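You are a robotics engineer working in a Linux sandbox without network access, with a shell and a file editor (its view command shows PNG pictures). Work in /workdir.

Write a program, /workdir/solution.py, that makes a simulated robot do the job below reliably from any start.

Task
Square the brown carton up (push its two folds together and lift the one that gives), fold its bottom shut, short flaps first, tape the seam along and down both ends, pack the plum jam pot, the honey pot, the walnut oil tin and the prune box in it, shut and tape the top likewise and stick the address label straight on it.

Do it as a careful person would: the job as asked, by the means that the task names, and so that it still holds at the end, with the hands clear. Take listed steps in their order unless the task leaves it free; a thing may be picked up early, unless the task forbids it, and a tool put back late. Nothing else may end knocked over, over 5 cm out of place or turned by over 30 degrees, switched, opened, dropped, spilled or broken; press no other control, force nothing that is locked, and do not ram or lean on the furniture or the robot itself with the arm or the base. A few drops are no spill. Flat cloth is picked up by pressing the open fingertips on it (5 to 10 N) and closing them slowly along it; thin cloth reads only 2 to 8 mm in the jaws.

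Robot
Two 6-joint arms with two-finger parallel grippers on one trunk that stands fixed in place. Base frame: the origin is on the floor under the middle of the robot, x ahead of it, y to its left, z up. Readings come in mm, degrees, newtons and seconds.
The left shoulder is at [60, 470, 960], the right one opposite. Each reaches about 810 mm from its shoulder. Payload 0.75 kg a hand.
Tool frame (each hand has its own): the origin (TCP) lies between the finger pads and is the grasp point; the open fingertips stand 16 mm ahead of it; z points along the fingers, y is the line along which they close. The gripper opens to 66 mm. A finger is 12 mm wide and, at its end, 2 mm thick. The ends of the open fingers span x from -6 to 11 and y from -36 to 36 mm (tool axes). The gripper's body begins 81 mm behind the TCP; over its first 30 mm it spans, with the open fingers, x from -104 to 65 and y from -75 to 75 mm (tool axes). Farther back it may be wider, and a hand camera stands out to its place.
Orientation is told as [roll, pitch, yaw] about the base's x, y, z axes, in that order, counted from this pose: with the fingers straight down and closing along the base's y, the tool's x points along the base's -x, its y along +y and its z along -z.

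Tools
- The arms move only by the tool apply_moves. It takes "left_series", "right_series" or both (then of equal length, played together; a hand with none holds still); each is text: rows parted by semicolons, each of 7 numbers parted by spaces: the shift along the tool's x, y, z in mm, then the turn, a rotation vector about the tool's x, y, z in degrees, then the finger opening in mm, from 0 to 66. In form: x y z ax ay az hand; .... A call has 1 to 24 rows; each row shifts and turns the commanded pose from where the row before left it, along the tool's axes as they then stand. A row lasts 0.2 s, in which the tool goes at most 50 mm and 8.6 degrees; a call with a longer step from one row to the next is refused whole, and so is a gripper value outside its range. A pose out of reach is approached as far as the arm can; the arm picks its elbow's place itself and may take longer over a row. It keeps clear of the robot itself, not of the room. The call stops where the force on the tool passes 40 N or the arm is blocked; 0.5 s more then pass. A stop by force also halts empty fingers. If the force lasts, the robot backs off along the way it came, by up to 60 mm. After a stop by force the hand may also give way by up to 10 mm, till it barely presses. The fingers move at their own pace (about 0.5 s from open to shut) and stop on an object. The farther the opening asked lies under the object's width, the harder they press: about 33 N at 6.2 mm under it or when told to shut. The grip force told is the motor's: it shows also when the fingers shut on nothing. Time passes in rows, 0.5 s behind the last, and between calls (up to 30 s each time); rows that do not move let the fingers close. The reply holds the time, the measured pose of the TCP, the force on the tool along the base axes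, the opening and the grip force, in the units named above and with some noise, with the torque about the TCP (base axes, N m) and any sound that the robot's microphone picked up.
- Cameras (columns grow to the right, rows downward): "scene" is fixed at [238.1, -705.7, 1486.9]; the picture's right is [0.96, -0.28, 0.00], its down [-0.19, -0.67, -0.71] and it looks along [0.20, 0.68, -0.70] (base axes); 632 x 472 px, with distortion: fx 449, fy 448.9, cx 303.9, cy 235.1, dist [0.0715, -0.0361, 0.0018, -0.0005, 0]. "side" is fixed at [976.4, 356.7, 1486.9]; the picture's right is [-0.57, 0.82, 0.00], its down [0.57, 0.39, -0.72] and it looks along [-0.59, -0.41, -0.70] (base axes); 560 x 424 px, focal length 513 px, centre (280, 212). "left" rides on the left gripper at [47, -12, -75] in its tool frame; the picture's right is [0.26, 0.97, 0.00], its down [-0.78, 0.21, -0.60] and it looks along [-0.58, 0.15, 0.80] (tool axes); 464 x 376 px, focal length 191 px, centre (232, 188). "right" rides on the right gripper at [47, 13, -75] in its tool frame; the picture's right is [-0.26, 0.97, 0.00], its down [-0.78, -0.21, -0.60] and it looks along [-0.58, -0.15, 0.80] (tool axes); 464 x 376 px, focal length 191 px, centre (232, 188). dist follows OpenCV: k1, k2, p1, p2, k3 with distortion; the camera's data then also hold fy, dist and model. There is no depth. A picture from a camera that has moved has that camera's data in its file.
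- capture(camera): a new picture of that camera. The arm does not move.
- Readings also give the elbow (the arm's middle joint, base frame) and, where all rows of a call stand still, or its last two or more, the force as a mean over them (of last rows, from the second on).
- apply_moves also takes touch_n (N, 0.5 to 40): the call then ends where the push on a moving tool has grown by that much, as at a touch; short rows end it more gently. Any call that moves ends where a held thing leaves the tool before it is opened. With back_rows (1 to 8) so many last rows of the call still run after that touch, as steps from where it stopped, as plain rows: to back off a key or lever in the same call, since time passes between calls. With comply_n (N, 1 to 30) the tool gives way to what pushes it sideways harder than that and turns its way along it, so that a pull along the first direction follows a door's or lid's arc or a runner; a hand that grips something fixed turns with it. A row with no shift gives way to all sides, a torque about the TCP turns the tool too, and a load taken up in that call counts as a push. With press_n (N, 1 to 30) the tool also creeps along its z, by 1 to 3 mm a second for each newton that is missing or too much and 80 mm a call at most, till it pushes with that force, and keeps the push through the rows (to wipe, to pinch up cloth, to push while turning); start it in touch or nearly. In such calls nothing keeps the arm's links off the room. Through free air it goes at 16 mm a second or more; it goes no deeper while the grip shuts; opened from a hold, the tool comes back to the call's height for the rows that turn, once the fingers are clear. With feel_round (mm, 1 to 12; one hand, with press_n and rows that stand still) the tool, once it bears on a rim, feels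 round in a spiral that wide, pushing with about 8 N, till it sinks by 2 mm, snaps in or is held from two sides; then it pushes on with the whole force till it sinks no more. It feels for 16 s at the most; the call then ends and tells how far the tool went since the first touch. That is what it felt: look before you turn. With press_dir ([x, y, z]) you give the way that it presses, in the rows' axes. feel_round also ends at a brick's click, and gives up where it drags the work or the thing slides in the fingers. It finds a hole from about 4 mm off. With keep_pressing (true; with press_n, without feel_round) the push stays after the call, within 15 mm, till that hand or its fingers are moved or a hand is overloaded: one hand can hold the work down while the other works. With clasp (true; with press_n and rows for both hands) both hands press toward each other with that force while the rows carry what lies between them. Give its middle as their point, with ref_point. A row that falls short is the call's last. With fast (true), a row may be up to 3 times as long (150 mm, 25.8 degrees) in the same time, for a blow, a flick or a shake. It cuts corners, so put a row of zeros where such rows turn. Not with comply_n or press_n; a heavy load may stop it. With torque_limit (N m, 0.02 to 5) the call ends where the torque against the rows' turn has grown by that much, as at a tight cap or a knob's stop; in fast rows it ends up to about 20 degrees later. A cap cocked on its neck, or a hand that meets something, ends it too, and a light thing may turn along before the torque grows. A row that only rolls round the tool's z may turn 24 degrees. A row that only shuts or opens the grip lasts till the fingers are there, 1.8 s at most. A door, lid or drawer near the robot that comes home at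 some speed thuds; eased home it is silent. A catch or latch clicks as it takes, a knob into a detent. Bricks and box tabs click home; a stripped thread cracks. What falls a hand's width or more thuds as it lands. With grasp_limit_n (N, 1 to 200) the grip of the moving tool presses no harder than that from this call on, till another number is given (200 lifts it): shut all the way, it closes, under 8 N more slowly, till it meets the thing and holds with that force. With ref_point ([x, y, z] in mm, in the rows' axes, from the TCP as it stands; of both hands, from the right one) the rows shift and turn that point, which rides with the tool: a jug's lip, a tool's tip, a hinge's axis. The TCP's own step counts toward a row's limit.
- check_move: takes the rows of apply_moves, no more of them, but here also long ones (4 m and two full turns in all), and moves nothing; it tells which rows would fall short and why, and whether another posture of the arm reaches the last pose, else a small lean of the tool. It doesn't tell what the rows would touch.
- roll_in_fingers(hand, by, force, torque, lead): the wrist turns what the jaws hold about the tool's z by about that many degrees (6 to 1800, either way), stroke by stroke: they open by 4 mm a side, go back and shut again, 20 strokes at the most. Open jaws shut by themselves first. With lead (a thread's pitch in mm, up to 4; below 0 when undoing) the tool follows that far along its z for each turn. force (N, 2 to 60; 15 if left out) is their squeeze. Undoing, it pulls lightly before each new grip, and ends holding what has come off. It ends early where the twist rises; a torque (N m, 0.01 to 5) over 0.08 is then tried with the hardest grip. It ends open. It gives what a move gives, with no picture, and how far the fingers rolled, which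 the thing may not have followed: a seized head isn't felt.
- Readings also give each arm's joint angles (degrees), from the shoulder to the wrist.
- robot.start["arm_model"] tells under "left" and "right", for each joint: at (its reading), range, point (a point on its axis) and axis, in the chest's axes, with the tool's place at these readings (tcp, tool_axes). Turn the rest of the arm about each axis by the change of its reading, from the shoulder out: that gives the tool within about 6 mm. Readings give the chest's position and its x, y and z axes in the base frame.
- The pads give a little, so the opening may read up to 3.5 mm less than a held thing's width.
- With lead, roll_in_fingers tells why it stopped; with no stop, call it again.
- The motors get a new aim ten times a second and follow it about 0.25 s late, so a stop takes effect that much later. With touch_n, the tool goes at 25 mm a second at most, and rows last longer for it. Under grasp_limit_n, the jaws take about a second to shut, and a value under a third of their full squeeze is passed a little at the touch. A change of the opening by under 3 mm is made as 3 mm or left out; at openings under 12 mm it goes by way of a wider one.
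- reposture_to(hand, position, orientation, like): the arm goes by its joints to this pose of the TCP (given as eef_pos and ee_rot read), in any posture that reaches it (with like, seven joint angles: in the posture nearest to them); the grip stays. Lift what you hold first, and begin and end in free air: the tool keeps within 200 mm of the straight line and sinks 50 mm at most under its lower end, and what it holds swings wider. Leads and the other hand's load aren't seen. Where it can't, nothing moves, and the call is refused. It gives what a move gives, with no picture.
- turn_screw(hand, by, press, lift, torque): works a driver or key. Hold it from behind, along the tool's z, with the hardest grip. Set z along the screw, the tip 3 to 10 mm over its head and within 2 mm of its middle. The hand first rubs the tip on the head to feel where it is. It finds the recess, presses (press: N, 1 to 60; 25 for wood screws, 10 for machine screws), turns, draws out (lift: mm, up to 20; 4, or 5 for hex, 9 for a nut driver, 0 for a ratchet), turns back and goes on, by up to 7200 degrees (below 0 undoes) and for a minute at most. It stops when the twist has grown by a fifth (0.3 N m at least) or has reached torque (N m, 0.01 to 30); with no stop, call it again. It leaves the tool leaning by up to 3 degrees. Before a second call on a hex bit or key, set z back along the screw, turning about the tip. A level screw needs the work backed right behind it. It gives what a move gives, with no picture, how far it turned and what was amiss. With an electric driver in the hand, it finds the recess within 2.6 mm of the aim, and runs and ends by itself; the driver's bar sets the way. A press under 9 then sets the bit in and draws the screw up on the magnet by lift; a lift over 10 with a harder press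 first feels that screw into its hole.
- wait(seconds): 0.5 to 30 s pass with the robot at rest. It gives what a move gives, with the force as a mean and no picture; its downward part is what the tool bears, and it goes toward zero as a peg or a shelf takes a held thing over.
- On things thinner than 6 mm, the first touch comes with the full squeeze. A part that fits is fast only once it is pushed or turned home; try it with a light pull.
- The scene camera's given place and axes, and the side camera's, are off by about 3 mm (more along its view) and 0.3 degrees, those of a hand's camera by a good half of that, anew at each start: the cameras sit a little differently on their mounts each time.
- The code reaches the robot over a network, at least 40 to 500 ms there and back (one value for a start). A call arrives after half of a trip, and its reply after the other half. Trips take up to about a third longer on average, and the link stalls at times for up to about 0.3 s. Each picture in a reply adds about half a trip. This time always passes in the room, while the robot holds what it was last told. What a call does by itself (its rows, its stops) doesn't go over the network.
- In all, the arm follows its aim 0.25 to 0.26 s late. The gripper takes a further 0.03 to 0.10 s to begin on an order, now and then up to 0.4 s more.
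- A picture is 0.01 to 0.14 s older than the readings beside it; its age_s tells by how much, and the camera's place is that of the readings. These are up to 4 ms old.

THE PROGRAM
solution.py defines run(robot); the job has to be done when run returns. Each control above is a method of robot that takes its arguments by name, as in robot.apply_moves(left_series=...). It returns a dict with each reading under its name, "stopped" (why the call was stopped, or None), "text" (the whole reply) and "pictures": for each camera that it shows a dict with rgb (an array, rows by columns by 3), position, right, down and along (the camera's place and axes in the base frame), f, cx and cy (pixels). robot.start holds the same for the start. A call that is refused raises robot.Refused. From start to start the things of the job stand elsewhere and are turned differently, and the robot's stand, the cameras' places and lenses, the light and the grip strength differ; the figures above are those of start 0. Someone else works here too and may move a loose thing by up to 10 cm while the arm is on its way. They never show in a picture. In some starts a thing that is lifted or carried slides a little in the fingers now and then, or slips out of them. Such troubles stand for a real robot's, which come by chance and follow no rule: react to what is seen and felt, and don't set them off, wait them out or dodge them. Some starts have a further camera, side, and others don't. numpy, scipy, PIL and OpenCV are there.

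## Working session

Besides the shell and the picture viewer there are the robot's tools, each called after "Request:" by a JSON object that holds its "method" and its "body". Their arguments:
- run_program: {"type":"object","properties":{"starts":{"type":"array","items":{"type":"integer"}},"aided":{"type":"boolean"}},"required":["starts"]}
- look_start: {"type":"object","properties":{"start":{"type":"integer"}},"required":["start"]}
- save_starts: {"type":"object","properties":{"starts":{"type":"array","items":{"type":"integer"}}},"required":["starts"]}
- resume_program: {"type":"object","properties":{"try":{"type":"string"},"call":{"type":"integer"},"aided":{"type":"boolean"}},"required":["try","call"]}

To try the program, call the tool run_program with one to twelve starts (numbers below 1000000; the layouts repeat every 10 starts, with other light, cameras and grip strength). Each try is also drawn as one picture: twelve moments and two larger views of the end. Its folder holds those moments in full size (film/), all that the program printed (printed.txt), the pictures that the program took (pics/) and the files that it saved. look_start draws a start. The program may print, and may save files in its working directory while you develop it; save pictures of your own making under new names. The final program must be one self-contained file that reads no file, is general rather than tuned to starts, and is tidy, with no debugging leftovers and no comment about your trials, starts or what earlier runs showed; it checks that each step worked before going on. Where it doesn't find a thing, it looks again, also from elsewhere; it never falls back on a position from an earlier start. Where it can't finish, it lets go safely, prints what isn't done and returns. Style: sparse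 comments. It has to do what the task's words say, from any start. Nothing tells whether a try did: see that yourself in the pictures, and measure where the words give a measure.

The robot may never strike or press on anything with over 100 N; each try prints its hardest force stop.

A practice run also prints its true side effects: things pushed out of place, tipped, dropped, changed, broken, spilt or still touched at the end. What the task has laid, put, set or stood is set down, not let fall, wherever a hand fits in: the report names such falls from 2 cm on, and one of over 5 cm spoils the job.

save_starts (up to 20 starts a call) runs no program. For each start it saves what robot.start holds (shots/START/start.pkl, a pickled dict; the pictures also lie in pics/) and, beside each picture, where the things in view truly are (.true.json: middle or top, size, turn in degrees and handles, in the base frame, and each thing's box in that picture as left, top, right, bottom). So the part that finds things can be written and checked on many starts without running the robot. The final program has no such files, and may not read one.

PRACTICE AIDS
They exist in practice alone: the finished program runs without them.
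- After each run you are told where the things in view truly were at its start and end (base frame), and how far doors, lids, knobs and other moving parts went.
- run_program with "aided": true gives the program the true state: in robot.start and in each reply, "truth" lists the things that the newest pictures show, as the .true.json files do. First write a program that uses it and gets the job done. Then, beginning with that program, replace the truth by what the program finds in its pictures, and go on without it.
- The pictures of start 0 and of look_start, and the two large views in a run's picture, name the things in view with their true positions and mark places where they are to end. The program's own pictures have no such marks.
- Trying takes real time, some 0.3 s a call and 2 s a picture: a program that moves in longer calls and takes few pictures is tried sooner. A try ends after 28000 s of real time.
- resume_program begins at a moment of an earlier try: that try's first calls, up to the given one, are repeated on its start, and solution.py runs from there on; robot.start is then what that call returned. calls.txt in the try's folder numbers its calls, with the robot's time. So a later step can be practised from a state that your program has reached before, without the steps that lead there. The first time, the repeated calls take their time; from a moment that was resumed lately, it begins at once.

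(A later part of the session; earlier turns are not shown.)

View /workdir/tmp/a.png

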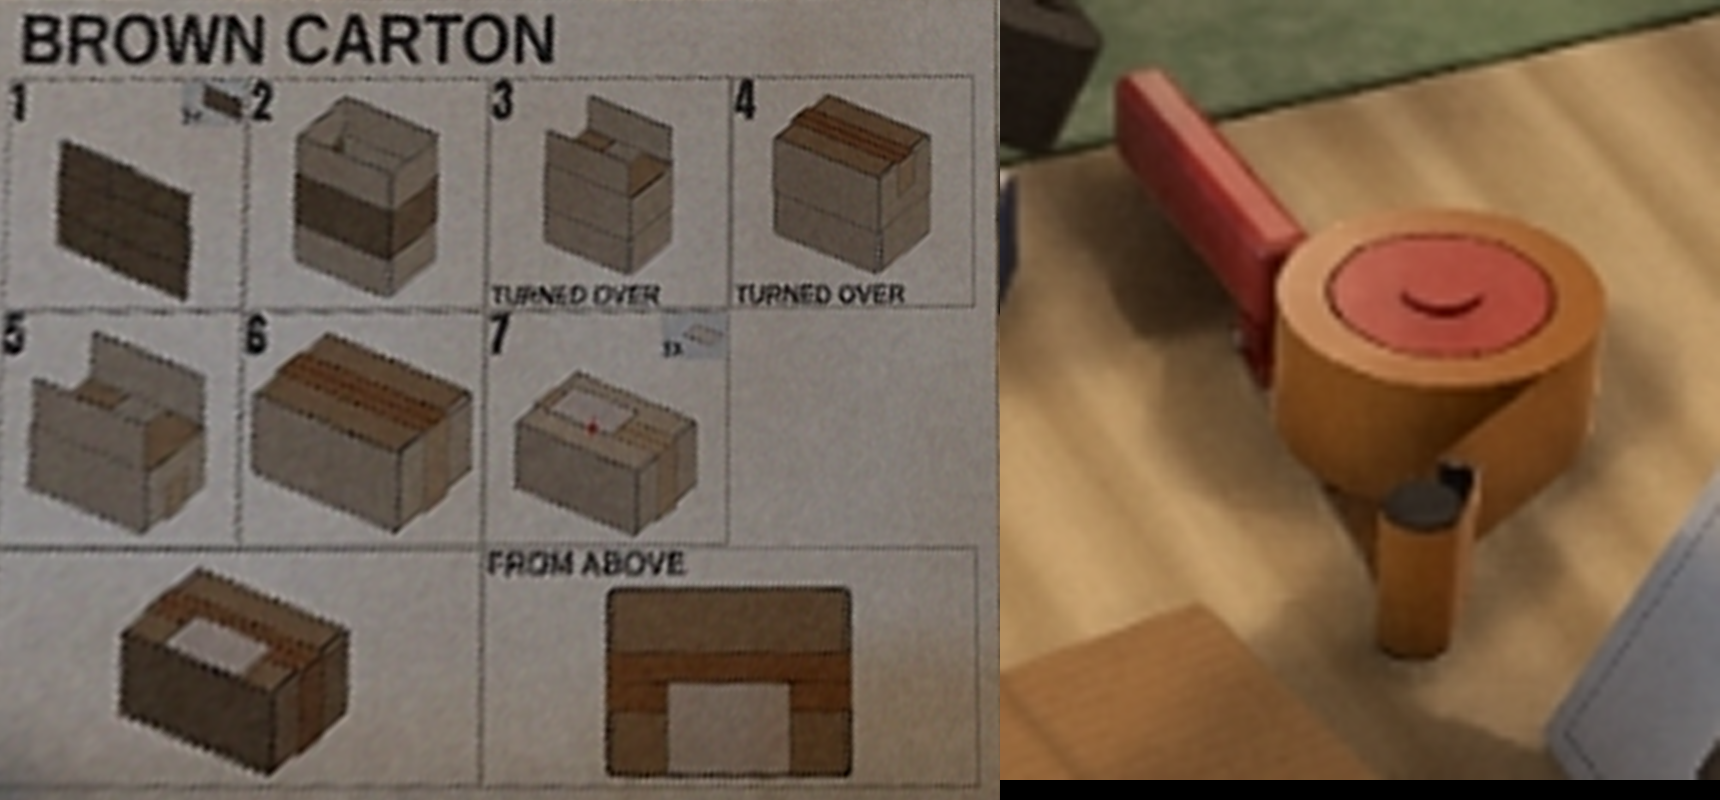

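```bash
cd /workdir; cat > solution.py <<'EOF'
import numpy as np, os, sys
from scipy.spatial.transform import Rotation as Rot
def run(robot):
    print(os.getcwd(), os.listdir('.'), sys.version)
    print([a for a in dir(robot) if not a.startswith('_')])
    print(robot.start.keys())
    print(robot.start['truth'])
    r=robot.apply_moves(left_series="0 0 0 0 0 0 66")
    print(r['text']); print(r.keys(), r['pictures'].keys())
    print(r.get('truth'))
    for row in ["0 0 0 0 0 0 66","0 0 40 0 0 0 66","0 0 0 0 0 0 66","0 0 -40 0 0 0 66","0 0 0 0 0 0 66","0 40 0 0 0 0 66","0 -40 0 0 0 0 66","0 2 0 0 0 0 66","0 2 0 0 0 0 66","0 2 0 0 0 0 66","0 2 0 0 0 0 66","0 -8 0 0 0 0 66","-40 0 0 0 0 0 66","40 0 0 0 0 0 66"]:
        r=robot.apply_moves(left_series=row)
        print(row, r['t'], r['left_eef_pos'], r['left_ee_rot'], r['left_contact_force'], list(r['pictures']))
    r=robot.check_move(left_series="-400 0 0 0 0 0 66; 0 0 0 0 60 0 66")
    print(r)
    r=robot.capture(camera='left')
    print(r['text'], r.keys())
    r=robot.wait(seconds=1)
    print(r['text'], r.keys())
EOF
```

```text
(no output)
```

Request:
{"method": "run_program", "body": {"starts": [3], "aided": true}}

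```text
start 3: the program ran to its end; ended at 14 s after 18 calls; force stops 0; side effects: none; picture: runs/002_start3/film.png
truly, at the start (base frame, mm): brown carton middle [473.0, 35.0, 742.0], turned -90.0 degrees; plum jam pot middle [407.0, 255.0, 771.0], turned -152.0 degrees; brown carton inside top [428.0, 35.0, 818.0], turned -90.0 degrees; honey pot middle [384.0, 364.0, 771.0], turned 133.0 degrees; walnut oil tin middle [505.0, 248.0, 770.0], turned 145.0 degrees; prune box middle [498.0, 345.0, 760.0], turned 54.0 degrees; address label middle [410.0, -340.0, 815.0], turned -90.0 degrees; brown carton back bottom flap middle [384.0, -115.0, 751.0], turned to 0.0 degrees (shut 90.0, open 0.0); brown carton left bottom flap middle [388.0, 70.0, 748.0], turned to 0.0 degrees (shut 90.0, open 0.0); brown carton right bottom flap middle [388.0, -150.0, 744.0], turned to -0.0 degrees (shut 90.0, open 0.0); brown carton front bottom flap middle [384.0, 35.0, 742.0], turned to 0.0 degrees (shut 90.0, open 0.0); brown carton left wall middle [473.0, 70.0, 748.0], turned to 2.0 degrees (shut 90.0, open 0.0); brown carton back wall middle [473.0, -115.0, 751.0], turned to 178.0 degrees (shut 90.0, open 0.0); brown carton right wall middle [473.0, -150.0, 744.0], turned to 2.0 degrees (shut 90.0, open 0.0); brown carton left top flap middle [558.0, 70.0, 748.0], turned to 0.0 degrees (shut 90.0, open 0.0); red tape gun middle [677.0, 211.0, 769.0], turned -90.0 degrees
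truly, at the end (base frame, mm): brown carton middle [473.0, 35.0, 742.0], turned -90.0 degrees; plum jam pot middle [407.0, 255.0, 771.0], turned -152.0 degrees; brown carton inside top [428.0, 35.0, 818.0], turned -90.0 degrees; honey pot middle [384.0, 364.0, 771.0], turned 133.0 degrees; walnut oil tin middle [505.0, 248.0, 770.0], turned 145.0 degrees; prune box middle [498.0, 345.0, 760.0], turned 54.0 degrees; address label middle [410.0, -340.0, 815.0], turned -90.0 degrees; brown carton back bottom flap middle [384.0, -115.0, 751.0], turned to 0.0 degrees (shut 90.0, open 0.0); brown carton left bottom flap middle [388.0, 70.0, 748.0], turned to 0.0 degrees (shut 90.0, open 0.0); brown carton right bottom flap middle [388.0, -150.0, 744.0], turned to -0.0 degrees (shut 90.0, open 0.0); brown carton left wall middle [473.0, 70.0, 748.0], turned to 2.0 degrees (shut 90.0, open 0.0); brown carton front bottom flap middle [384.0, 35.0, 742.0], turned to 0.0 degrees (shut 90.0, open 0.0); brown carton back wall middle [473.0, -115.0, 751.0], turned to 178.0 degrees (shut 90.0, open 0.0); brown carton right wall middle [473.0, -150.0, 744.0], turned to 2.0 degrees (shut 90.0, open 0.0); brown carton left top flap middle [558.0, 70.0, 748.0], turned to 0.0 degrees (shut 90.0, open 0.0); red tape gun middle [677.0, 211.0, 769.0], turned -90.0 degrees
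truly, parts that move: brown carton back bottom flap turns from 90 (shut) to 0 (open) degrees: 0 at the start, 0 to 0 on the way, 0 at the end; brown carton left bottom flap turns from 90 (shut) to 0 (open) degrees: 0 at the start, 0 to 0 on the way, 0 at the end; brown carton right bottom flap turns from 90 (shut) to 0 (open) degrees: -0 at the start, -0 to -0 on the way, -0 at the end; brown carton front bottom flap turns from 90 (shut) to 0 (open) degrees: 0 at the start, 0 to 0 on the way, 0 at the end; brown carton left wall turns from 90 (shut) to 0 (open) degrees: 2 at the start, 2 to 2 on the way, 2 at the end; brown carton back wall turns from 90 (shut) to 0 (open) degrees: 178 at the start, 178 to 178 on the way, 178 at the end; brown carton right wall turns from 90 (shut) to 0 (open) degrees: 2 at the start, 2 to 2 on the way, 2 at the end; brown carton left top flap turns from 90 (shut) to 0 (open) degrees: 0 at the start, 0 to 0 on the way, 0 at the end
03], 'pivot': [426.0, -150.0, 744.0], 'now': -0.0, 'shut_open': [90.0, 0.0]}, {'name': 'brown carton left wall', 'centre': [473.0, 70.0, 748.0], 'moves': 'turns', 'axis': [-1.0, 0.0, 0.0], 'pivot': [473.0, -5.0, 749.0], 'now': 2.0, 'shut_open': [90.0, 0.0]}, {'name': 'brown carton front bottom flap', 'centre': [384.0, 35.0, 742.0], 'handles': [[354.0, 71.0, 742.0]], 'moves': 'turns', 'axis': [0.0, 1.0, 0.0], 'pivot': [422.0, 35.0, 742.0], 'now': 0.0, 'shut_open': [90.0, 0.0]}, {'name': 'brown carton back wall', 'centre': [473.0, -115.0, 751.0], 'moves': 'turns', 'axis': [-1.0, 0.0, 0.0], 'pivot': [473.0, -225.0, 749.0], 'now': 178.0, 'shut_open': [90.0, 0.0]}, {'name': 'brown carton right wall', 'centre': [473.0, -150.0, 744.0], 'moves': 'turns', 'axis': [-1.0, 0.0, 0.0], 'pivot': [473.0, -75.0, 743.0], 'now':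 2.0, 'shut_open': [90.0, 0.0]}, {'name': 'brown carton left top flap', 'centre': [558.0, 70.0, 748.0], 'handles': [[588.0, 70.0, 748.0]], 'moves': 'turns', 'axis': [0.0, 1.0, -0.03], 'pivot': [520.0, 70.0, 748.0], 'now': 0.0, 'shut_open': [90.0, 0.0]}, {'name': 'red tape gun', 'centre': [677.0, 211.0, 769.0], 'size': [307.0, 125.0, 58.0], 'yaw': -90.0, 'tilt': 0, 'foot_top_z': [740.0, 798.0], 'handles': [[660.0, 305.0, 769.0]]}], 'pictures': {}}
taken dict_keys(['stopped', 'text', 'taken', 'truth', 'pictures'])
t: 13.6
left_eef_pos: [361.5, 304.0, 1016.5]
left_ee_rot: [0.6, 1.3, -0.1]
left_contact_force: [8.7, -5.7, 2.0]
left_mean force: [9.83, -5.36, 2.62]
left_torque: [0.19, 0.3, 0.01]
left_grip_width: 66.0
left_grip_force: 0.0
left_joint angles: [28.8, -1.3, 0.0, 100.0, 0.1, 82.8, 28.5]
left_elbow: [106.0, 445.1, 1261.1]
right_eef_pos: [281.6, -62.4, 1083.8]
right_ee_rot: [-0.9, 0.4, 0.3]
right_contact_force: [-1.5, -3.2, -1.8]
right_mean force: [-1.78, -3.64, -1.85]
right_torque: [0.05, 0.05, 0.0]
right_grip_width: 66.0
right_grip_force: 0.0
right_joint angles: [61.5, 24.0, 0.0, 51.8, 0.0, 105.2, 61.2]
right_elbow: [144.0, -315.0, 1209.9]
chest position: [0.0, -0.1, 960.0]
chest axes: [[1.0, 0.0, 0.0], [0.0, 1.0, 0.0], [0.0, 0.0, 1.0]] dict_keys(['stopped', 'text', 't', 'left_eef_pos', 'left_ee_rot', 'left_contact_force', 'left_mean force', 'left_torque', 'left_grip_width', 'left_grip_force', 'left_joint angles', 'left_elbow', 'right_eef_pos', 'right_ee_rot', 'right_contact_force', 'right_mean force', 'right_torque', 'right_grip_width', 'right_grip_force', 'right_joint angles', 'right_elbow', 'chest position', 'chest axes', 'truth', 'pictures'])
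```

```bash
cd /workdir; ls -R runs | head -40; cut -c1-400 runs/002_start3/printed.txt | grep -v -E "^(left|right|chest)" | head -50; cat runs/002_start3/calls.txt | cut -c1-200 | head -5
```

```text
runs:
002_start3

runs/002_start3:
calls.txt
film
film.png
pics
printed.txt
solution.py

runs/002_start3/film:
00_0s.png
01_0s.png
02_5s.png
03_5s.png
04_5s.png
05_5s.png
06_11s.png
07_11s.png
08_11s.png
09_11s.png
10_14s.png
11_14s.png

runs/002_start3/pics:
000_left.json
000_left.png
000_right.json
000_right.png
000_scene.json
000_scene.png
000_side.json
000_side.png
019_left.json
019_left.png
/workdir/runs/002_start3 ['.link', 'solution.py', 'printed.txt', 'pics'] 3.13.15 (main, Aug  5 2026, 12:25:43) [GCC 15.3.0]
['Refused', 'start']
dict_keys(['stopped', 'text', 't', 'left_eef_pos', 'left_ee_rot', 'left_contact_force', 'left_torque', 'left_grip_width', 'left_grip_force', 'left_joint angles', 'left_elbow', 'right_eef_pos', 'right_ee_rot', 'right_contact_force', 'right_torque', 'right_grip_width', 'right_grip_force', 'right_joint angles', 'right_elbow', 'chest position', 'chest axes', 'truth', 'pictures', 'arm_model'])
[{'name': 'brown carton', 'centre': [473.0, 35.0, 742.0], 'size': [220.0, 101.0, 4.0], 'yaw': -90.0, 'tilt': 0, 'foot_top_z': [740.0, 743.0]}, {'name': 'plum jam pot', 'centre': [407.0, 255.0, 771.0], 'size': [52.0, 52.0, 62.0], 'yaw': -152.0, 'tilt': 0, 'foot_top_z': [740.0, 802.0]}, {'name': 'brown carton inside', 'top': [428.0, 35.0, 818.0], 'size': [208.0, 138.0], 'yaw': -90.0}, {'name': 'hone
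t: 0.8
dict_keys(['stopped', 'text', 't', 'left_eef_pos', 'left_ee_rot', 'left_contact_force', 'left_mean force', 'left_torque', 'left_grip_width', 'left_grip_force', 'left_joint angles', 'left_elbow', 'right_eef_pos', 'right_ee_rot', 'right_contact_force', 'right_mean force', 'right_torque', 'right_grip_width', 'right_grip_force', 'right_joint angles', 'right_elbow', "left joints allow a turn about the 
[{'name': 'brown carton', 'centre': [473.0, 35.0, 742.0], 'size': [220.0, 101.0, 4.0], 'yaw': -90.0, 'tilt': 0, 'foot_top_z': [740.0, 743.0]}, {'name': 'plum jam pot', 'centre': [407.0, 255.0, 771.0], 'size': [52.0, 52.0, 62.0], 'yaw': -152.0, 'tilt': 0, 'foot_top_z': [740.0, 802.0]}, {'name': 'brown carton inside', 'top': [428.0, 35.0, 818.0], 'size': [208.0, 138.0], 'yaw': -90.0}, {'name': 'hone
0 0 0 0 0 0 66 1.6 [359.6, 304.9, 1019.4] [0.3, 0.7, 0.0] [2.2, -2.4, 1.2] []
0 0 40 0 0 0 66 2.3 [360.3, 304.6, 983.8] [0.1, 0.3, 0.0] [0.4, -0.3, 4.2] []
0 0 0 0 0 0 66 3.1 [359.9, 304.3, 982.3] [0.1, 0.3, 0.0] [-0.3, 0.3, 4.1] []
0 0 -40 0 0 0 66 3.9 [360.9, 303.5, 1011.6] [0.7, 1.4, 0.0] [1.6, -1.0, -5.3] []
0 0 0 0 0 0 66 4.7 [360.9, 303.4, 1012.4] [0.7, 1.4, 0.0] [0.9, -1.1, -6.4] []
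0 40 0 0 0 0 66 5.5 [363.6, 343.5, 1017.5] [0.3, 0.9, 0.1] [10.3, -3.7, 1.5] []
0 -40 0 0 0 0 66 6.2 [357.9, 306.5, 1020.4] [0.1, 0.5, -0.2] [-8.3, 3.8, -4.2] []
0 2 0 0 0 0 66 7.0 [358.2, 306.4, 1020.2] [0.2, 0.5, -0.1] [-4.6, 2.5, -2.3] []
0 2 0 0 0 0 66 7.8 [359.0, 307.4, 1020.4] [0.2, 0.5, -0.1] [-0.9, -0.1, -1.7] []
0 2 0 0 0 0 66 8.6 [360.3, 310.0, 1020.2] [0.2, 0.5, -0.1] [1.8, -1.7, 0.2] []
0 2 0 0 0 0 66 9.4 [360.7, 311.2, 1020.1] [0.2, 0.5, -0.1] [2.6, -2.3, 0.4] []
0 -8 0 0 0 0 66 10.3 [358.5, 306.6, 1019.8] [0.2, 0.6, -0.1] [-6.9, 3.5, -1.9] []
-40 0 0 0 0 0 66 11.1 [396.5, 306.4, 1019.2] [0.2, 0.6, 0.1] [-8.0, 3.5, -4.8] []
40 0 0 0 0 0 66 11.8 [362.3, 303.8, 1017.3] [0.5, 1.2, -0.2] [9.8, -5.2, 3.0] []
{'stopped': None, 'text': 'left hand would fall short: row 1, 2 (row 1: the arm is stretched; short by 178.0 mm and 0.0 degrees; no clear posture reaches the last pose from here)', 'left hand would fall short': 'row 1, 2 (row 1: the arm is stretched; short by 178.0 mm and 0.0 degrees; no clear posture reaches the last pose from here)', 'truth': [{'name': 'brown carton', 'centre': [473.0, 35.0, 742
taken dict_keys(['stopped', 'text', 'taken', 'truth', 'pictures'])
t: 13.6
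1 0.8 s apply_moves
2 1.6 s apply_moves
3 2.3 s apply_moves
4 3.1 s apply_moves
5 3.9 s apply_moves
```

View /workdir/runs/002_start3/film.png

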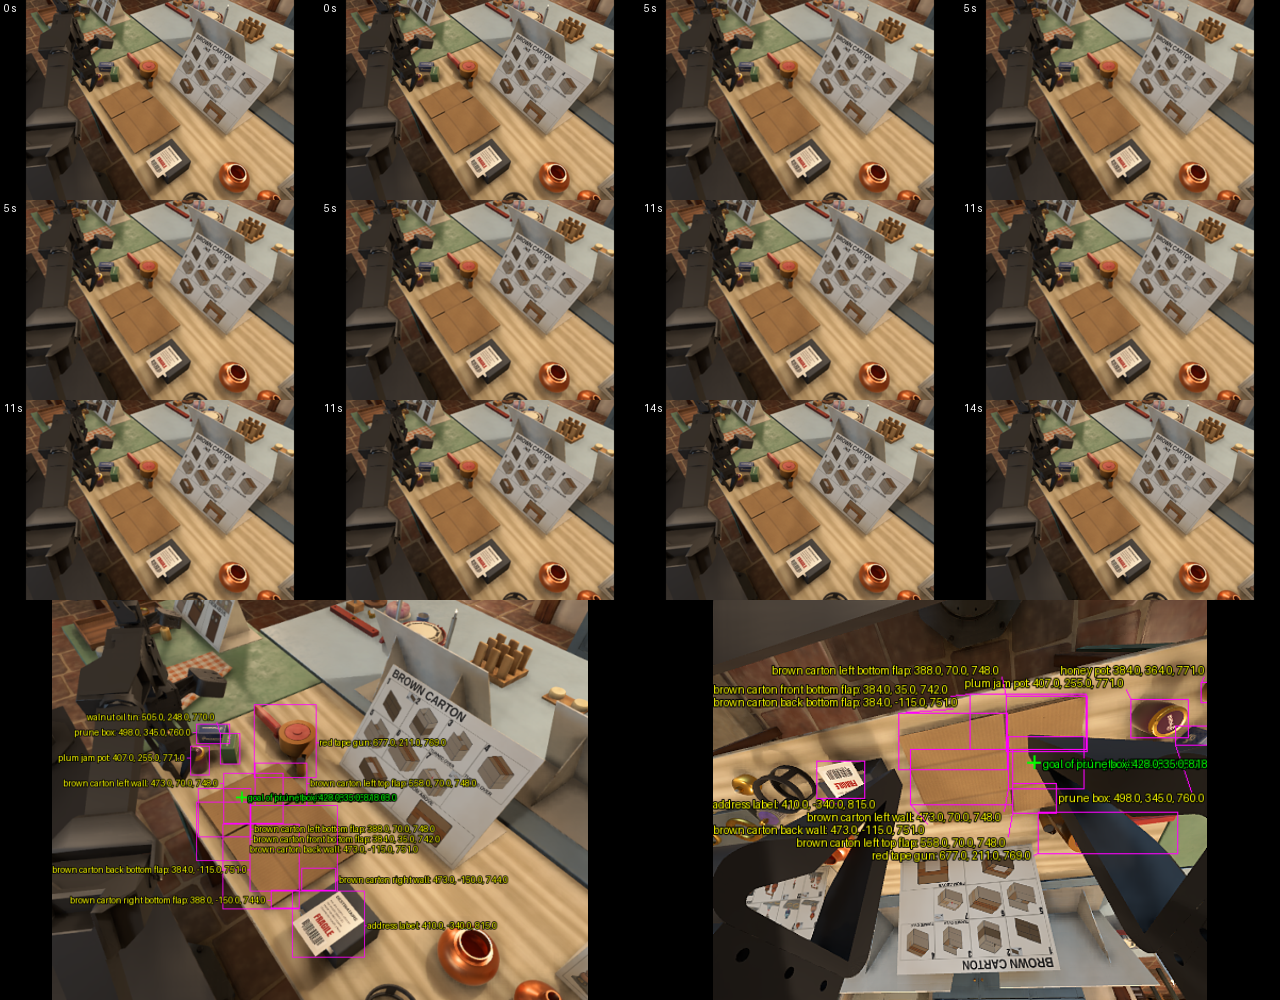

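```bash
cd /workdir; mkdir -p dev src; grep -a "joints allow" runs/002_start3/printed.txt | cut -c1-200 | head -4; python3 -c "
import importlib
for m in ['numpy','scipy','cv2','PIL','mujoco','matplotlib','numba','sklearn','skimage','torch']:
    try: print(m, importlib.import_module(m).__version__)
    except Exception as e: print(m,'no')
"; which gcc g++ cc
cat > dev/base.py <<'EOF'
import numpy as np, pickle, cv2, json, os
from scipy.spatial.transform import Rotation as Rot
np.set_printoptions(precision=1, suppress=True, linewidth=200)
DOWN = np.diag([-1., 1., -1.])
X, Y, Z = np.eye(3)
def V(*a): return np.array(a, float)
def unit(v): v=np.asarray(v,float); return v/np.linalg.norm(v)
def rot(axis, deg): return Rot.from_rotvec(unit(axis)*np.radians(deg)).as_matrix()
def rotvec(R): return np.degrees(Rot.from_matrix(R).as_rotvec())
def from_rotvec(v): return Rot.from_rotvec(np.radians(v)).as_matrix()
def from_rpy(a): return Rot.from_euler('xyz', a, degrees=True).as_matrix() @ DOWN
def to_rpy(R): return Rot.from_matrix(R @ DOWN).as_euler('xyz', degrees=True)
def frame(z, x=None, y=None):
    z = unit(z)
    if x is not None:
        x = unit(np.asarray(x,float) - z*np.dot(x, z)); y = np.cross(z, x)
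    else:
        y = unit(np.asarray(y,float) - z*np.dot(y, z)); x = np.cross(y, z)
    return np.column_stack([x, y, z])
def az_el(az, el):
    a,e=np.radians([az,el]); return V(np.cos(a)*np.cos(e), np.sin(a)*np.cos(e), np.sin(e))
def rod(a, t):
    K=np.array([[0,-a[2],a[1]],[a[2],0,-a[0]],[-a[1],a[0],0]])
    return np.eye(3)+np.sin(t)*K+(1-np.cos(t))*K@K
J6=[0,1,3,4,5,6]
class Kin:
    def __init__(s, m, chest=(0,0,960)):
        s.at=np.array(m['at'])[J6]; s.rng=np.array(m['range'])[J6]
        s.pt=np.array(m['point'])[J6]+chest; s.ax=np.array([unit(a) for a in np.array(m['axis'])[J6]])
        s.tcp=np.array(m['tcp'])+chest
        u,_,vt=np.linalg.svd(np.array(m['tool_axes']).T); s.R=u@vt
    def fk(s,q,full=False):
        R=np.eye(3); t=np.zeros(3); pts=[]; axs=[]
        for i in range(6):
            pts.append(R@s.pt[i]+t); axs.append(R@s.ax[i])
            Ri=rod(s.ax[i],np.radians(q[i]-s.at[i]))
            t=t+R@(s.pt[i]-Ri@s.pt[i]); R=R@Ri
        p=R@s.tcp+t; Rt=R@s.R
        return (p,Rt,np.array(pts),np.array(axs)) if full else (p,Rt)
    def ik(s,p,R,q0,it=60):
        q=np.array(q0,float)
        for _ in range(it):
            pp,RR,pts,axs=s.fk(q,True)
            e=np.r_[p-pp, 200*np.radians(rotvec(R@RR.T))]
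            if np.linalg.norm(e)<0.05: break
            J=np.vstack([np.cross(axs,pp-pts).T,200*axs.T])
            d=np.degrees(J.T@np.linalg.solve(J@J.T+25*np.eye(6),e))
            d*=min(1,20/max(1e-9,np.abs(d).max()))
            q=np.clip(q+d,s.rng[:,0],s.rng[:,1])
        return q,np.linalg.norm(e)
class Arm:
    def __init__(s,bot,name,r,model):
        s.bot=bot; s.name=name; s.kin=Kin(model); s.read(r); s.sync(); s.grip=float(min(66,s.width))
    def read(s,r):
        n=s.name
        s.p=V(*r[n+'_eef_pos']); s.R=from_rpy(r[n+'_ee_rot']); s.q=np.array(r[n+'_joint angles'])[J6]
        s.f=V(*r.get(n+'_mean force',r[n+'_contact_force'])); s.tq=V(*r[n+'_torque']); s.width=r[n+'_grip_width']; s.gf=r[n+'_grip_force']
    def sync(s): s.cp=s.p.copy(); s.cR=s.R.copy()
    def __repr__(s): return f"{s.name[0]} p{s.p} e{s.p-s.cp} de{rotvec(s.R@s.cR.T)} f{s.f} w{s.width} q{np.round(s.q).astype(int)}"
class Bot:
    def __init__(s,robot,state=None):
        s.robot=robot; r=robot.start; s.n=0
        s.model=r['arm_model'] if state is None else state['model']
        s.L=Arm(s,'left',r,s.model['left']); s.Rr=Arm(s,'right',r,s.model['right']); s.last=r; s.mem={}
        if state:
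            s.n=state['n']; s.mem=state['mem']
            for a in (s.L,s.Rr): a.cp,a.cR,a.grip=state[a.name]
    def call(s,fn,**k):
        r=getattr(s.robot,fn)(**k); s.n+=1
        if 'left_eef_pos' in r: s.L.read(r); s.Rr.read(r); s.last=r
        return r
    def mark(s,tag):
        if 'left_eef_pos' not in s.last or s.last.get('_n')!=s.n: s.call('wait',seconds=0.5)
        st=dict(model=s.model,n=s.n,mem=s.mem)
        for a in (s.L,s.Rr): st[a.name]=(a.cp,a.cR,a.grip)
        pickle.dump(st,open(f'state_{s.n}.pkl','wb')); print('MARK',tag,s.n)
    def go(s,L=None,R=None,v=30,w=7,hold=0,**kw):
        """L, R: lists of (p,R,grip) waypoints of equal length"""
        plans={a:(wp if isinstance(wp,list) else [wp]) for a,wp in ((s.L,L),(s.Rr,R)) if wp is not None}
        seq={a:[] for a in plans}; cur={a:(a.cp,a.cR,a.grip) for a in plans}
        for i in range(len(next(iter(plans.values())))):
            tg={}
            for a in plans:
                t=list(plans[a][i])+[None]*3
                tg[a]=tuple(cur[a][k] if t[k] is None else t[k] for k in range(3))
            n=max(1,*[int(np.ceil(max(np.linalg.norm(tg[a][0]-cur[a][0])/v,np.linalg.norm(rotvec(cur[a][1].T@tg[a][1]))/w)-1e-6)) for a in plans])
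            for a in plans:
                p0,R0,_=cur[a]; p1,R1,g=tg[a]; rv=rotvec(R0.T@R1)
                seq[a]+=[(p0+(p1-p0)*k/n,R0@from_rotvec(rv*k/n),g) for k in range(1,n+1)]
                cur[a]=tg[a]
        for a in plans: seq[a]+=[seq[a][-1]]*hold
        N=len(next(iter(seq.values())))
        for i in range(0,N,24):
            args={}
            for a in plans:
                rows=[]
                for p,Rm,g in seq[a][i:i+24]:
                    d=np.round(a.cR.T@(p-a.cp),2); rv=np.round(rotvec(a.cR.T@Rm),3)
                    a.cp=a.cp+a.cR@d; a.cR=a.cR@from_rotvec(rv); a.grip=g
                    rows.append(' '.join(f'{x:.3f}' for x in [*d,*rv,g]))
                args[a.name+'_series']='; '.join(rows)
            r=s.call('apply_moves',**args,**kw)
            extra=[l for l in r['text'].split('\n') if not l.startswith(('t:','left_','right_','chest')) and 'joints allow' not in l]
            if extra: print('  >>',s.n,extra)
            if r['stopped']:
                print('  STOP',r['stopped'])
                for a in plans: a.sync()
                return r
        return r
    def repo(s,a,p,R,like=None):
        k={}
        if like is not None: k['like']=[float(x) for x in [like[0],like[1],0,*like[2:]]]
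        r=s.call('reposture_to',hand=a.name,position=[float(x) for x in p],orientation=[float(x) for x in to_rpy(R)],**k)
        a.cp=np.array(p,float); a.cR=R.copy()
        if r['stopped']: print('  STOP repo',r['stopped']); a.sync()
        return r
    def pic(s,cam,tag=None):
        r=s.call('capture',camera=cam); p=r['pictures'][cam]; p['truth']=r.get('truth')
        p['q']=(s.L.q.copy(),s.Rr.q.copy()); p['pose']=((s.L.p,s.L.R),(s.Rr.p,s.Rr.R))
        if tag: pickle.dump(p,open(f'{tag}.pkl','wb'))
        return p
    def truth(s,short=True):
        T={t['name'].replace('brown carton','c'):t for t in s.last.get('truth',[])}
        return T
    def show(s,tag=''):
        T=s.truth(); o=[]
        for n,t in T.items():
            if 'now' in t: o.append(''.join(w[0] for w in n.split()[1:])+f"={t['now']:.0f}")
        c=T.get('c')
        print(tag,s.n,f"t={s.last['t']}",(c['centre'],c['yaw'],c['tilt']) if c else '',' '.join(o))
CAM={'left':(V(47,-12,-75),np.array([[0.26,0.97,0],[-0.78,0.21,-0.6],[-0.58,0.15,0.8]]).T),'right':(V(47,13,-75),np.array([[-0.26,0.97,0],[-0.78,-0.21,-0.6],[-0.58,-0.15,0.8]]).T)}
def project(p,P):
    P=np.atleast_2d(P)-p['position']; x=P@p['right']; y=P@p['down']; z=P@p['along']; x=x/z; y=y/z
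    if 'dist' in p:
        k1,k2,p1,p2,k3=p['dist']; r2=x*x+y*y; g=1+k1*r2+k2*r2**2+k3*r2**3
        x,y=x*g+2*p1*x*y+p2*(r2+2*x*x), y*g+p1*(r2+2*y*y)+2*p2*x*y
    return np.c_[p['f']*x+p['cx'],p.get('fy',p['f'])*y+p['cy']]
def ray(p,uv):
    uv=np.atleast_2d(np.asarray(uv,float)); K=np.array([[p['f'],0,p['cx']],[0,p.get('fy',p['f']),p['cy']],[0,0,1]])
    n=cv2.undistortPoints(uv[:,None],K,np.asarray(p.get('dist',np.zeros(5)),float))[:,0]
    return n[:,:1]*p['right']+n[:,1:]*p['down']+p['along']
def on_z(p,uv,z):
    d=ray(p,uv); return p['position']+d*((z-p['position'][2])/d[:,2:])
def loadpic(path):
    p={k:(np.array(v) if isinstance(v,list) else v) for k,v in json.load(open(path+'.json')).items()}
    p['rgb']=cv2.imread(path+'.png')[:,:,::-1].copy(); return p
def resume(robot,run,n):
    return Bot(robot,pickle.load(open(f'/workdir/runs/{run}/state_{n}.pkl','rb')))
EOF
cat > dev/mont.py <<'EOF'
import sys,glob,cv2,numpy as np,os
# mont.py run cols scale [filters]
run=glob.glob(f'/workdir/runs/{sys.argv[1]}*')[0]; cols=int(sys.argv[2]); sc=float(sys.argv[3]); flt=sys.argv[4:]
fs=[f for f in sorted(glob.glob(run+'/pics/*.png'),key=lambda f:int(os.path.basename(f).split('_')[0])) if not os.path.basename(f).startswith('000')]
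crop=None; rng=None
for a in list(flt):
    if a.startswith('crop='): crop=[int(x) for x in a[5:].split(',')]; flt.remove(a)
    if a.startswith('n='): rng=[int(x) for x in a[2:].split('-')]; flt.remove(a)
if flt: fs=[f for f in fs if any(k in os.path.basename(f) for k in flt)]
if rng: fs=[f for f in fs if rng[0]<=int(os.path.basename(f).split('_')[0])<=rng[1]]
ims=[]
for f in fs:
    i=cv2.imread(f)
    if crop: i=i[crop[1]:crop[3],crop[0]:crop[2]]
    i=cv2.resize(i,None,fx=sc,fy=sc,interpolation=cv2.INTER_CUBIC if sc>1 else cv2.INTER_AREA)
    cv2.putText(i,os.path.basename(f)[:-4],(4,16),0,0.5,(0,255,255),1); ims.append(i)
h=max(i.shape[0] for i in ims); w=max(i.shape[1] for i in ims)
ims=[cv2.copyMakeBorder(i,0,h-i.shape[0],0,w-i.shape[1],0) for i in ims]
while len(ims)%cols: ims.append(np.zeros_like(ims[0]))
cv2.imwrite('/workdir/tmp/a.png',np.vstack([np.hstack(ims[i:i+cols]) for i in range(0,len(ims),cols)]))
print(len(fs))
EOF
cat > tmp/t.py <<'EOF'
import sys; sys.path.insert(0,'/workdir/dev')
from base import *
st=pickle.load(open('/workdir/shots/3/start.pkl','rb'))
for n in ('left','right'):
    k=Kin(st['arm_model'][n])
    p,R,pts,axs=k.fk(np.zeros(6),True); print(n,p); print(np.round(R,3)); print(pts); print(np.round(axs,3))
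for s in range(0,20,3):
    st=pickle.load(open(f'/workdir/shots/{s}/start.pkl','rb'))
    k=Kin(st['arm_model']['left']); print(k.fk(np.zeros(6))[0], k.pt[1], st['pictures']['side']['position'],st['pictures']['side']['f'],st['pictures']['left']['f'],st['pictures']['right']['f'])
    for n in ('left','right'):
        R=from_rpy(st[n+'_ee_rot']); p=st['pictures'][n]; print('  ',R.T@(p['position']-st[n+'_eef_pos']), np.round(R.T@p['along'],3),np.round(R.T@p['right'],3))
EOF
python3 tmp/t.py
```

```text
left joints allow a turn about the tool's z of: [200.0, -140.0]
dict_keys(['stopped', 'text', 't', 'left_eef_pos', 'left_ee_rot', 'left_contact_force', 'left_mean force', 'left_torque', 'left_grip_width', 'left_grip_force', 'left_joint angles', 'left_elbow', 'righ
numpy 2.3.5
scipy 1.16.1
cv2 4.12.0
PIL 12.3.0
mujoco 3.10.0
matplotlib no
numba no
sklearn no
skimage no
torch no
left [ 119.4  470.  1759.9]
[[ 1.  0. -0.]
 [-0.  1.  0.]
 [ 0. -0.  1.]]
[[  60.   470.   911.9]
 [  60.   470.   960. ]
 [ 119.5  470.  1260. ]
 [ 119.6  469.9 1460. ]
 [ 119.5  470.  1560. ]
 [ 119.5  470.  1664.9]]
[[ 0.  0. -1.]
 [-0.  1.  0.]
 [-0.  1.  0.]
 [ 0.  0. -1.]
 [-0.  1.  0.]
 [ 0. -0. -1.]]
right [ 119.4 -470.  1759.7]
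[[ 1. -0. -0.]
 [ 0.  1. -0.]
 [ 0.  0.  1.]]
[[  60.  -470.   912. ]
 [  60.  -470.   960. ]
 [ 119.6 -470.  1260. ]
 [ 119.5 -470.1 1460. ]
 [ 119.5 -470.  1560. ]
 [ 119.5 -470.  1664.7]]
[[ 0.  0.  1.]
 [-0.  1.  0.]
 [-0.  1. -0.]
 [ 0. -0.  1.]
 [-0.  1. -0.]
 [-0. -0.  1.]]
[ 119.5  469.9 1759.8] [ 60. 470. 960.] [ 976.4  356.7 1486.9] 512.8 190.6 190.6
   [ 47.7 -12.1 -76. ] [-0.6  0.2  0.8] [ 0.3  1.  -0. ]
   [ 46.9  12.9 -75.4] [-0.6 -0.2  0.8] [-0.3  1.  -0. ]
[ 119.4  470.  1759.9] [ 60. 470. 960.] [ -897.7 -1272.8  1998.5] 582.5 190.6 190.6
   [ 47.1 -11.7 -75.7] [-0.6  0.2  0.8] [0.3 1.  0. ]
   [ 46.9  12.4 -75.5] [-0.6 -0.2  0.8] [-0.3  1.  -0. ]
[ 119.4  470.  1759.8] [ 60. 470. 960.] [ 743.  -692.6 1483.1] 408.8 190.6 190.6
   [ 46.9 -13.2 -75.8] [-0.6  0.2  0.8] [ 0.3  1.  -0. ]
   [ 47.7  12.4 -75.3] [-0.6 -0.2  0.8] [-0.3  1.  -0. ]
[ 119.4  470.  1759.7] [ 60. 470. 960.] [ 770.2  618.9 1552.9] 490.6 190.6 190.6
   [ 46.9 -13.1 -76.1] [-0.6  0.2  0.8] [ 0.3  1.  -0. ]
   [ 47.9  12.5 -75.2] [-0.6 -0.2  0.8] [-0.3  1.  -0. ]
[ 119.5  470.  1759.8] [ 60. 470. 960.] [1095.7  -98.4 1557.8] 473.6 190.6 190.6
   [ 47.7 -12.9 -75.8] [-0.6  0.2  0.8] [0.3 1.  0. ]
   [ 47.2  13.1 -75.3] [-0.6 -0.2  0.8] [-0.3  1.   0. ]
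[ 119.5  470.  1759.8] [ 60. 470. 960.] [1007.6 -357.8 1546.1] 394.9 190.6 190.6
   [ 46.6 -12.8 -76.1] [-0.6  0.2  0.8] [0.3 1.  0. ]
   [ 47.5  11.9 -75.3] [-0.6 -0.2  0.8] [-0.3  1.   0. ]
[ 119.5  470.  1759.6] [ 60. 470. 960.] [ -18.4 1182.7 2035.8] 582.5 190.6 190.6
   [ 46.6 -12.7 -75.8] [-0.6  0.2  0.8] [0.3 1.  0. ]
   [ 47.7  12.3 -75.2] [-0.6 -0.2  0.8] [-0.3  1.   0. ]which: no gcc in (/usr/local/sbin:/usr/local/bin:/usr/sbin:/usr/bin:/sbin:/bin)
which: no g++ in (/usr/local/sbin:/usr/local/bin:/usr/sbin:/usr/bin:/sbin:/bin)
which: no cc in (/usr/local/sbin:/usr/local/bin:/usr/sbin:/usr/bin:/sbin:/bin)
```

```bash
cd /workdir; cat >> dev/base.py <<'EOF'
def cam_pose(name,pos,target,down):
    cp,cR=CAM[name]; u,_,vt=np.linalg.svd(cR); cR=u@vt
    Rc=frame(np.asarray(target,float)-pos,y=down); R=Rc@cR.T
    return np.asarray(pos,float)-R@cp,R
def tool_look(name,z,target,dist,x):
    R=frame(z,x=x); cp,cR=CAM[name]
    d=unit(R@(cR[:,2]-0.3*cR[:,1]))
    return np.asarray(target,float)-d*dist-R@cp,R
EOF
cat > solution.py <<'EOF'
import sys; sys.path.insert(0,'/workdir/dev')
from base import *
def run(robot):
    b=Bot(robot); L=b.L; R=b.Rr
    def look(a,z,t,d,x,tag):
        p,Rm=tool_look(a.name,z,t,d,x); q,e=a.kin.ik(p,Rm,a.q); print(tag,p,q,e)
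        if e>3: return
        b.go(**{a.name[0].upper():[(V(*a.cp[:2],max(950,a.cp[2])),None),(V(*p[:2],max(950,p[2])),Rm),(p,Rm)]},hold=2); print(a); b.pic(a.name,tag)
    b.go(R=(V(300,-300,1000),DOWN))
    look(L,az_el(-20,-70),V(670,200,770),200,-X,'g1')
    look(L,az_el(-30,-65),V(640,110,770),170,-X,'g2')
    look(L,az_el(-30,-35),V(660,140,770),200,-Z,'g3')
    look(L,az_el(0,-45),V(670,250,770),190,-Z,'g4')
    b.go(L=[(V(*L.cp[:2],1000),None),(V(350,330,1000),DOWN)])
    look(R,az_el(0,-80),V(410,-340,815),170,-X,'l1')
    look(R,az_el(0,-40),V(390,-340,800),170,-Z,'l2')
    look(R,az_el(25,-15),V(720,-170,900),260,-Z,'c1')
    look(R,az_el(60,-45),V(380,-200,745),160,-Z,'c2')
    b.pic('scene','s')
EOF
```

```text
(no output)
```

Request:
{"method": "run_program", "body": {"starts": [3]}}

```text
start 3: the program ran to its end; ended at 27 s after 15 calls; force stops 0; side effects: none; picture: runs/003_start3/film.png
truly, at the start (base frame, mm): brown carton middle [473.0, 35.0, 742.0], turned -90.0 degrees; plum jam pot middle [407.0, 255.0, 771.0], turned -152.0 degrees; brown carton inside top [428.0, 35.0, 818.0], turned -90.0 degrees; honey pot middle [384.0, 364.0, 771.0], turned 133.0 degrees; walnut oil tin middle [505.0, 248.0, 770.0], turned 145.0 degrees; prune box middle [498.0, 345.0, 760.0], turned 54.0 degrees; address label middle [410.0, -340.0, 815.0], turned -90.0 degrees; brown carton back bottom flap middle [384.0, -115.0, 751.0], turned to 0.0 degrees (shut 90.0, open 0.0); brown carton left bottom flap middle [388.0, 70.0, 748.0], turned to 0.0 degrees (shut 90.0, open 0.0); brown carton right bottom flap middle [388.0, -150.0, 744.0], turned to -0.0 degrees (shut 90.0, open 0.0); brown carton front bottom flap middle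 [384.0, 35.0, 742.0], turned to 0.0 degrees (shut 90.0, open 0.0); brown carton left wall middle [473.0, 70.0, 748.0], turned to 2.0 degrees (shut 90.0, open 0.0); brown carton back wall middle [473.0, -115.0, 751.0], turned to 178.0 degrees (shut 90.0, open 0.0); brown carton right wall middle [473.0, -150.0, 744.0], turned to 2.0 degrees (shut 90.0, open 0.0); brown carton left top flap middle [558.0, 70.0, 748.0], turned to 0.0 degrees (shut 90.0, open 0.0); red tape gun middle [677.0, 211.0, 769.0], turned -90.0 degrees
truly, at the end (base frame, mm): plum jam pot middle [407.0, 255.0, 771.0], turned -152.0 degrees; brown carton inside top [428.0, 35.0, 818.0], turned -90.0 degrees; honey pot middle [384.0, 364.0, 771.0], turned 133.0 degrees; walnut oil tin middle [505.0, 248.0, 770.0], turned 145.0 degrees; prune box middle [498.0, 345.0, 760.0], turned 54.0 degrees; address label middle [410.0, -340.0, 815.0], turned -90.0 degrees; label feeder middle [436.0, -340.0, 777.0], turned -90.0 degrees; wide iron stand middle [405.0, -525.0, 770.0], turned -90.0 degrees; brown carton right bottom flap middle [388.0, -150.0, 744.0], turned to -0.0 degrees (shut 90.0, open 0.0); brown carton back bottom flap middle [384.0, -115.0, 751.0], turned to 0.0 degrees (shut 90.0, open 0.0); brown carton right wall middle [473.0, -150.0, 744.0], turned to 2.0 degrees (shut 90.0, open 0.0); brown carton back wall middle [473.0, -115.0, 751.0], turned to 178.0 degrees (shut 90.0, open 0.0); brown carton right top flap middle [558.0, -150.0, 744.0], turned to -0.0 degrees (shut 90.0, open 0.0); spirit burner middle [380.0, -635.0, 762.0], turned -90.0 degrees; brown carton back top flap middle [562.0, -115.0, 751.0], turned to 0.0 degrees (shut 90.0, open 0.0); lavender basket middle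 [470.0, -632.0, 769.0], turned -90.0 degrees
truly, parts that move: brown carton back bottom flap turns from 90 (shut) to 0 (open) degrees: 0 at the start, 0 to 0 on the way, 0 at the end; brown carton left bottom flap turns from 90 (shut) to 0 (open) degrees: 0 at the start, 0 to 0 on the way, 0 at the end; brown carton right bottom flap turns from 90 (shut) to 0 (open) degrees: -0 at the start, -0 to -0 on the way, -0 at the end; brown carton front bottom flap turns from 90 (shut) to 0 (open) degrees: 0 at the start, 0 to 0 on the way, 0 at the end; brown carton left wall turns from 90 (shut) to 0 (open) degrees: 2 at the start, 2 to 2 on the way, 2 at the end; brown carton back wall turns from 90 (shut) to 0 (open) degrees: 178 at the start, 178 to 178 on the way, 178 at the end; brown carton right wall turns from 90 (shut) to 0 (open) degrees: 2 at the start, 2 to 2 on the way, 2 at the end; brown carton left top flap turns from 90 (shut) to 0 (open) degrees: 0 at the start, 0 to 0 on the way, 0 at the end
g1 [615.4 207.8 870.5] [25.9 45.2 58.5 -2.4 56.5 28. ] 0.0002996349202988335
l p[616.  205.5 873.8] e[ 0.6 -2.3  3.3] de[-0.2 -0.  -0.4] f[ 1.1 -0.8  3.8] w66.0 q[26 45 58 -2 57 28]
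g2 [600.2 125.  843.9] [32.9 50.  55.9 -1.6 49.2 36.2] 0.0007789714617310975
l p[600.7 122.2 847.1] e[ 0.5 -2.8  3.1] de[ 0.1 -0.1 -0.3] f[ 1.  -0.7  4.1] w66.0 q[33 50 55 -2 50 36]
g3 [567.9 187.7 818.9] [ 28.7  36.6 103.9  -4.  -15.5   3.1] 0.0013166043731631467
  >> 6 ["left hand out of reach, approached as far as the arm can: row 12 (row 12: the arm can't take that pose from this posture; short by 6.0 mm and 0.0 degrees)"]
l p[569.7 187.4 934.3] e[  1.8  -0.4 115.4] de[ 0.3 -0.2  0.1] f[1.5 1.5 4.3] w66.0 q[ 29  22 101  26   2 -27]
g4 [585.5 246.2 831.9] [ 30.2  34.8  96.7 109.2 -22.1 -88.3] 0.024985568026778423
l p[585.2 246.2 947.1] e[ -0.2   0.  115.2] de[-0.1 -0.2  0.3] f[ 0.6 -0.5  4.4] w66.0 q[ 30  23  92 -43  32  61]
l1 [ 386.  -338.8  896.8] [ 24.2   1.8 121.5  -5.5  47.8  27.6] 0.009210263980741935
r p[ 385.8 -335.4  899.5] e[-0.2  3.4  2.7] de[ 1.2 -0.1  0.1] f[ 0.8 -0.1  4. ] w66.0 q[ 24   1 122  -4  48  27]
l2 [ 319.  -338.8  847.3] [  51.     1.6  158.8 -111.7   39.8  155.9] 0.005680683451191045
r p[ 321.6 -334.3  850.4] e[2.6 4.5 3.1] de[ 1.1 -0.3  0.2] f[0.8 1.1 3.5] w66.0 q[  51    1  158 -112   39  156]
c1 [ 558.9 -235.5  905.9] [  25.3   26.1  118.8 -175.    39.7  175. ] 14.974395781487097
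c2 [ 350.9 -249.7  794. ] [  23.1   16.7  150.6 -175.    30.6  175. ] 165.63776707653838
```

```bash
cd /workdir; python3 dev/mont.py 003 3 1.4 left right
```

```text
6
```

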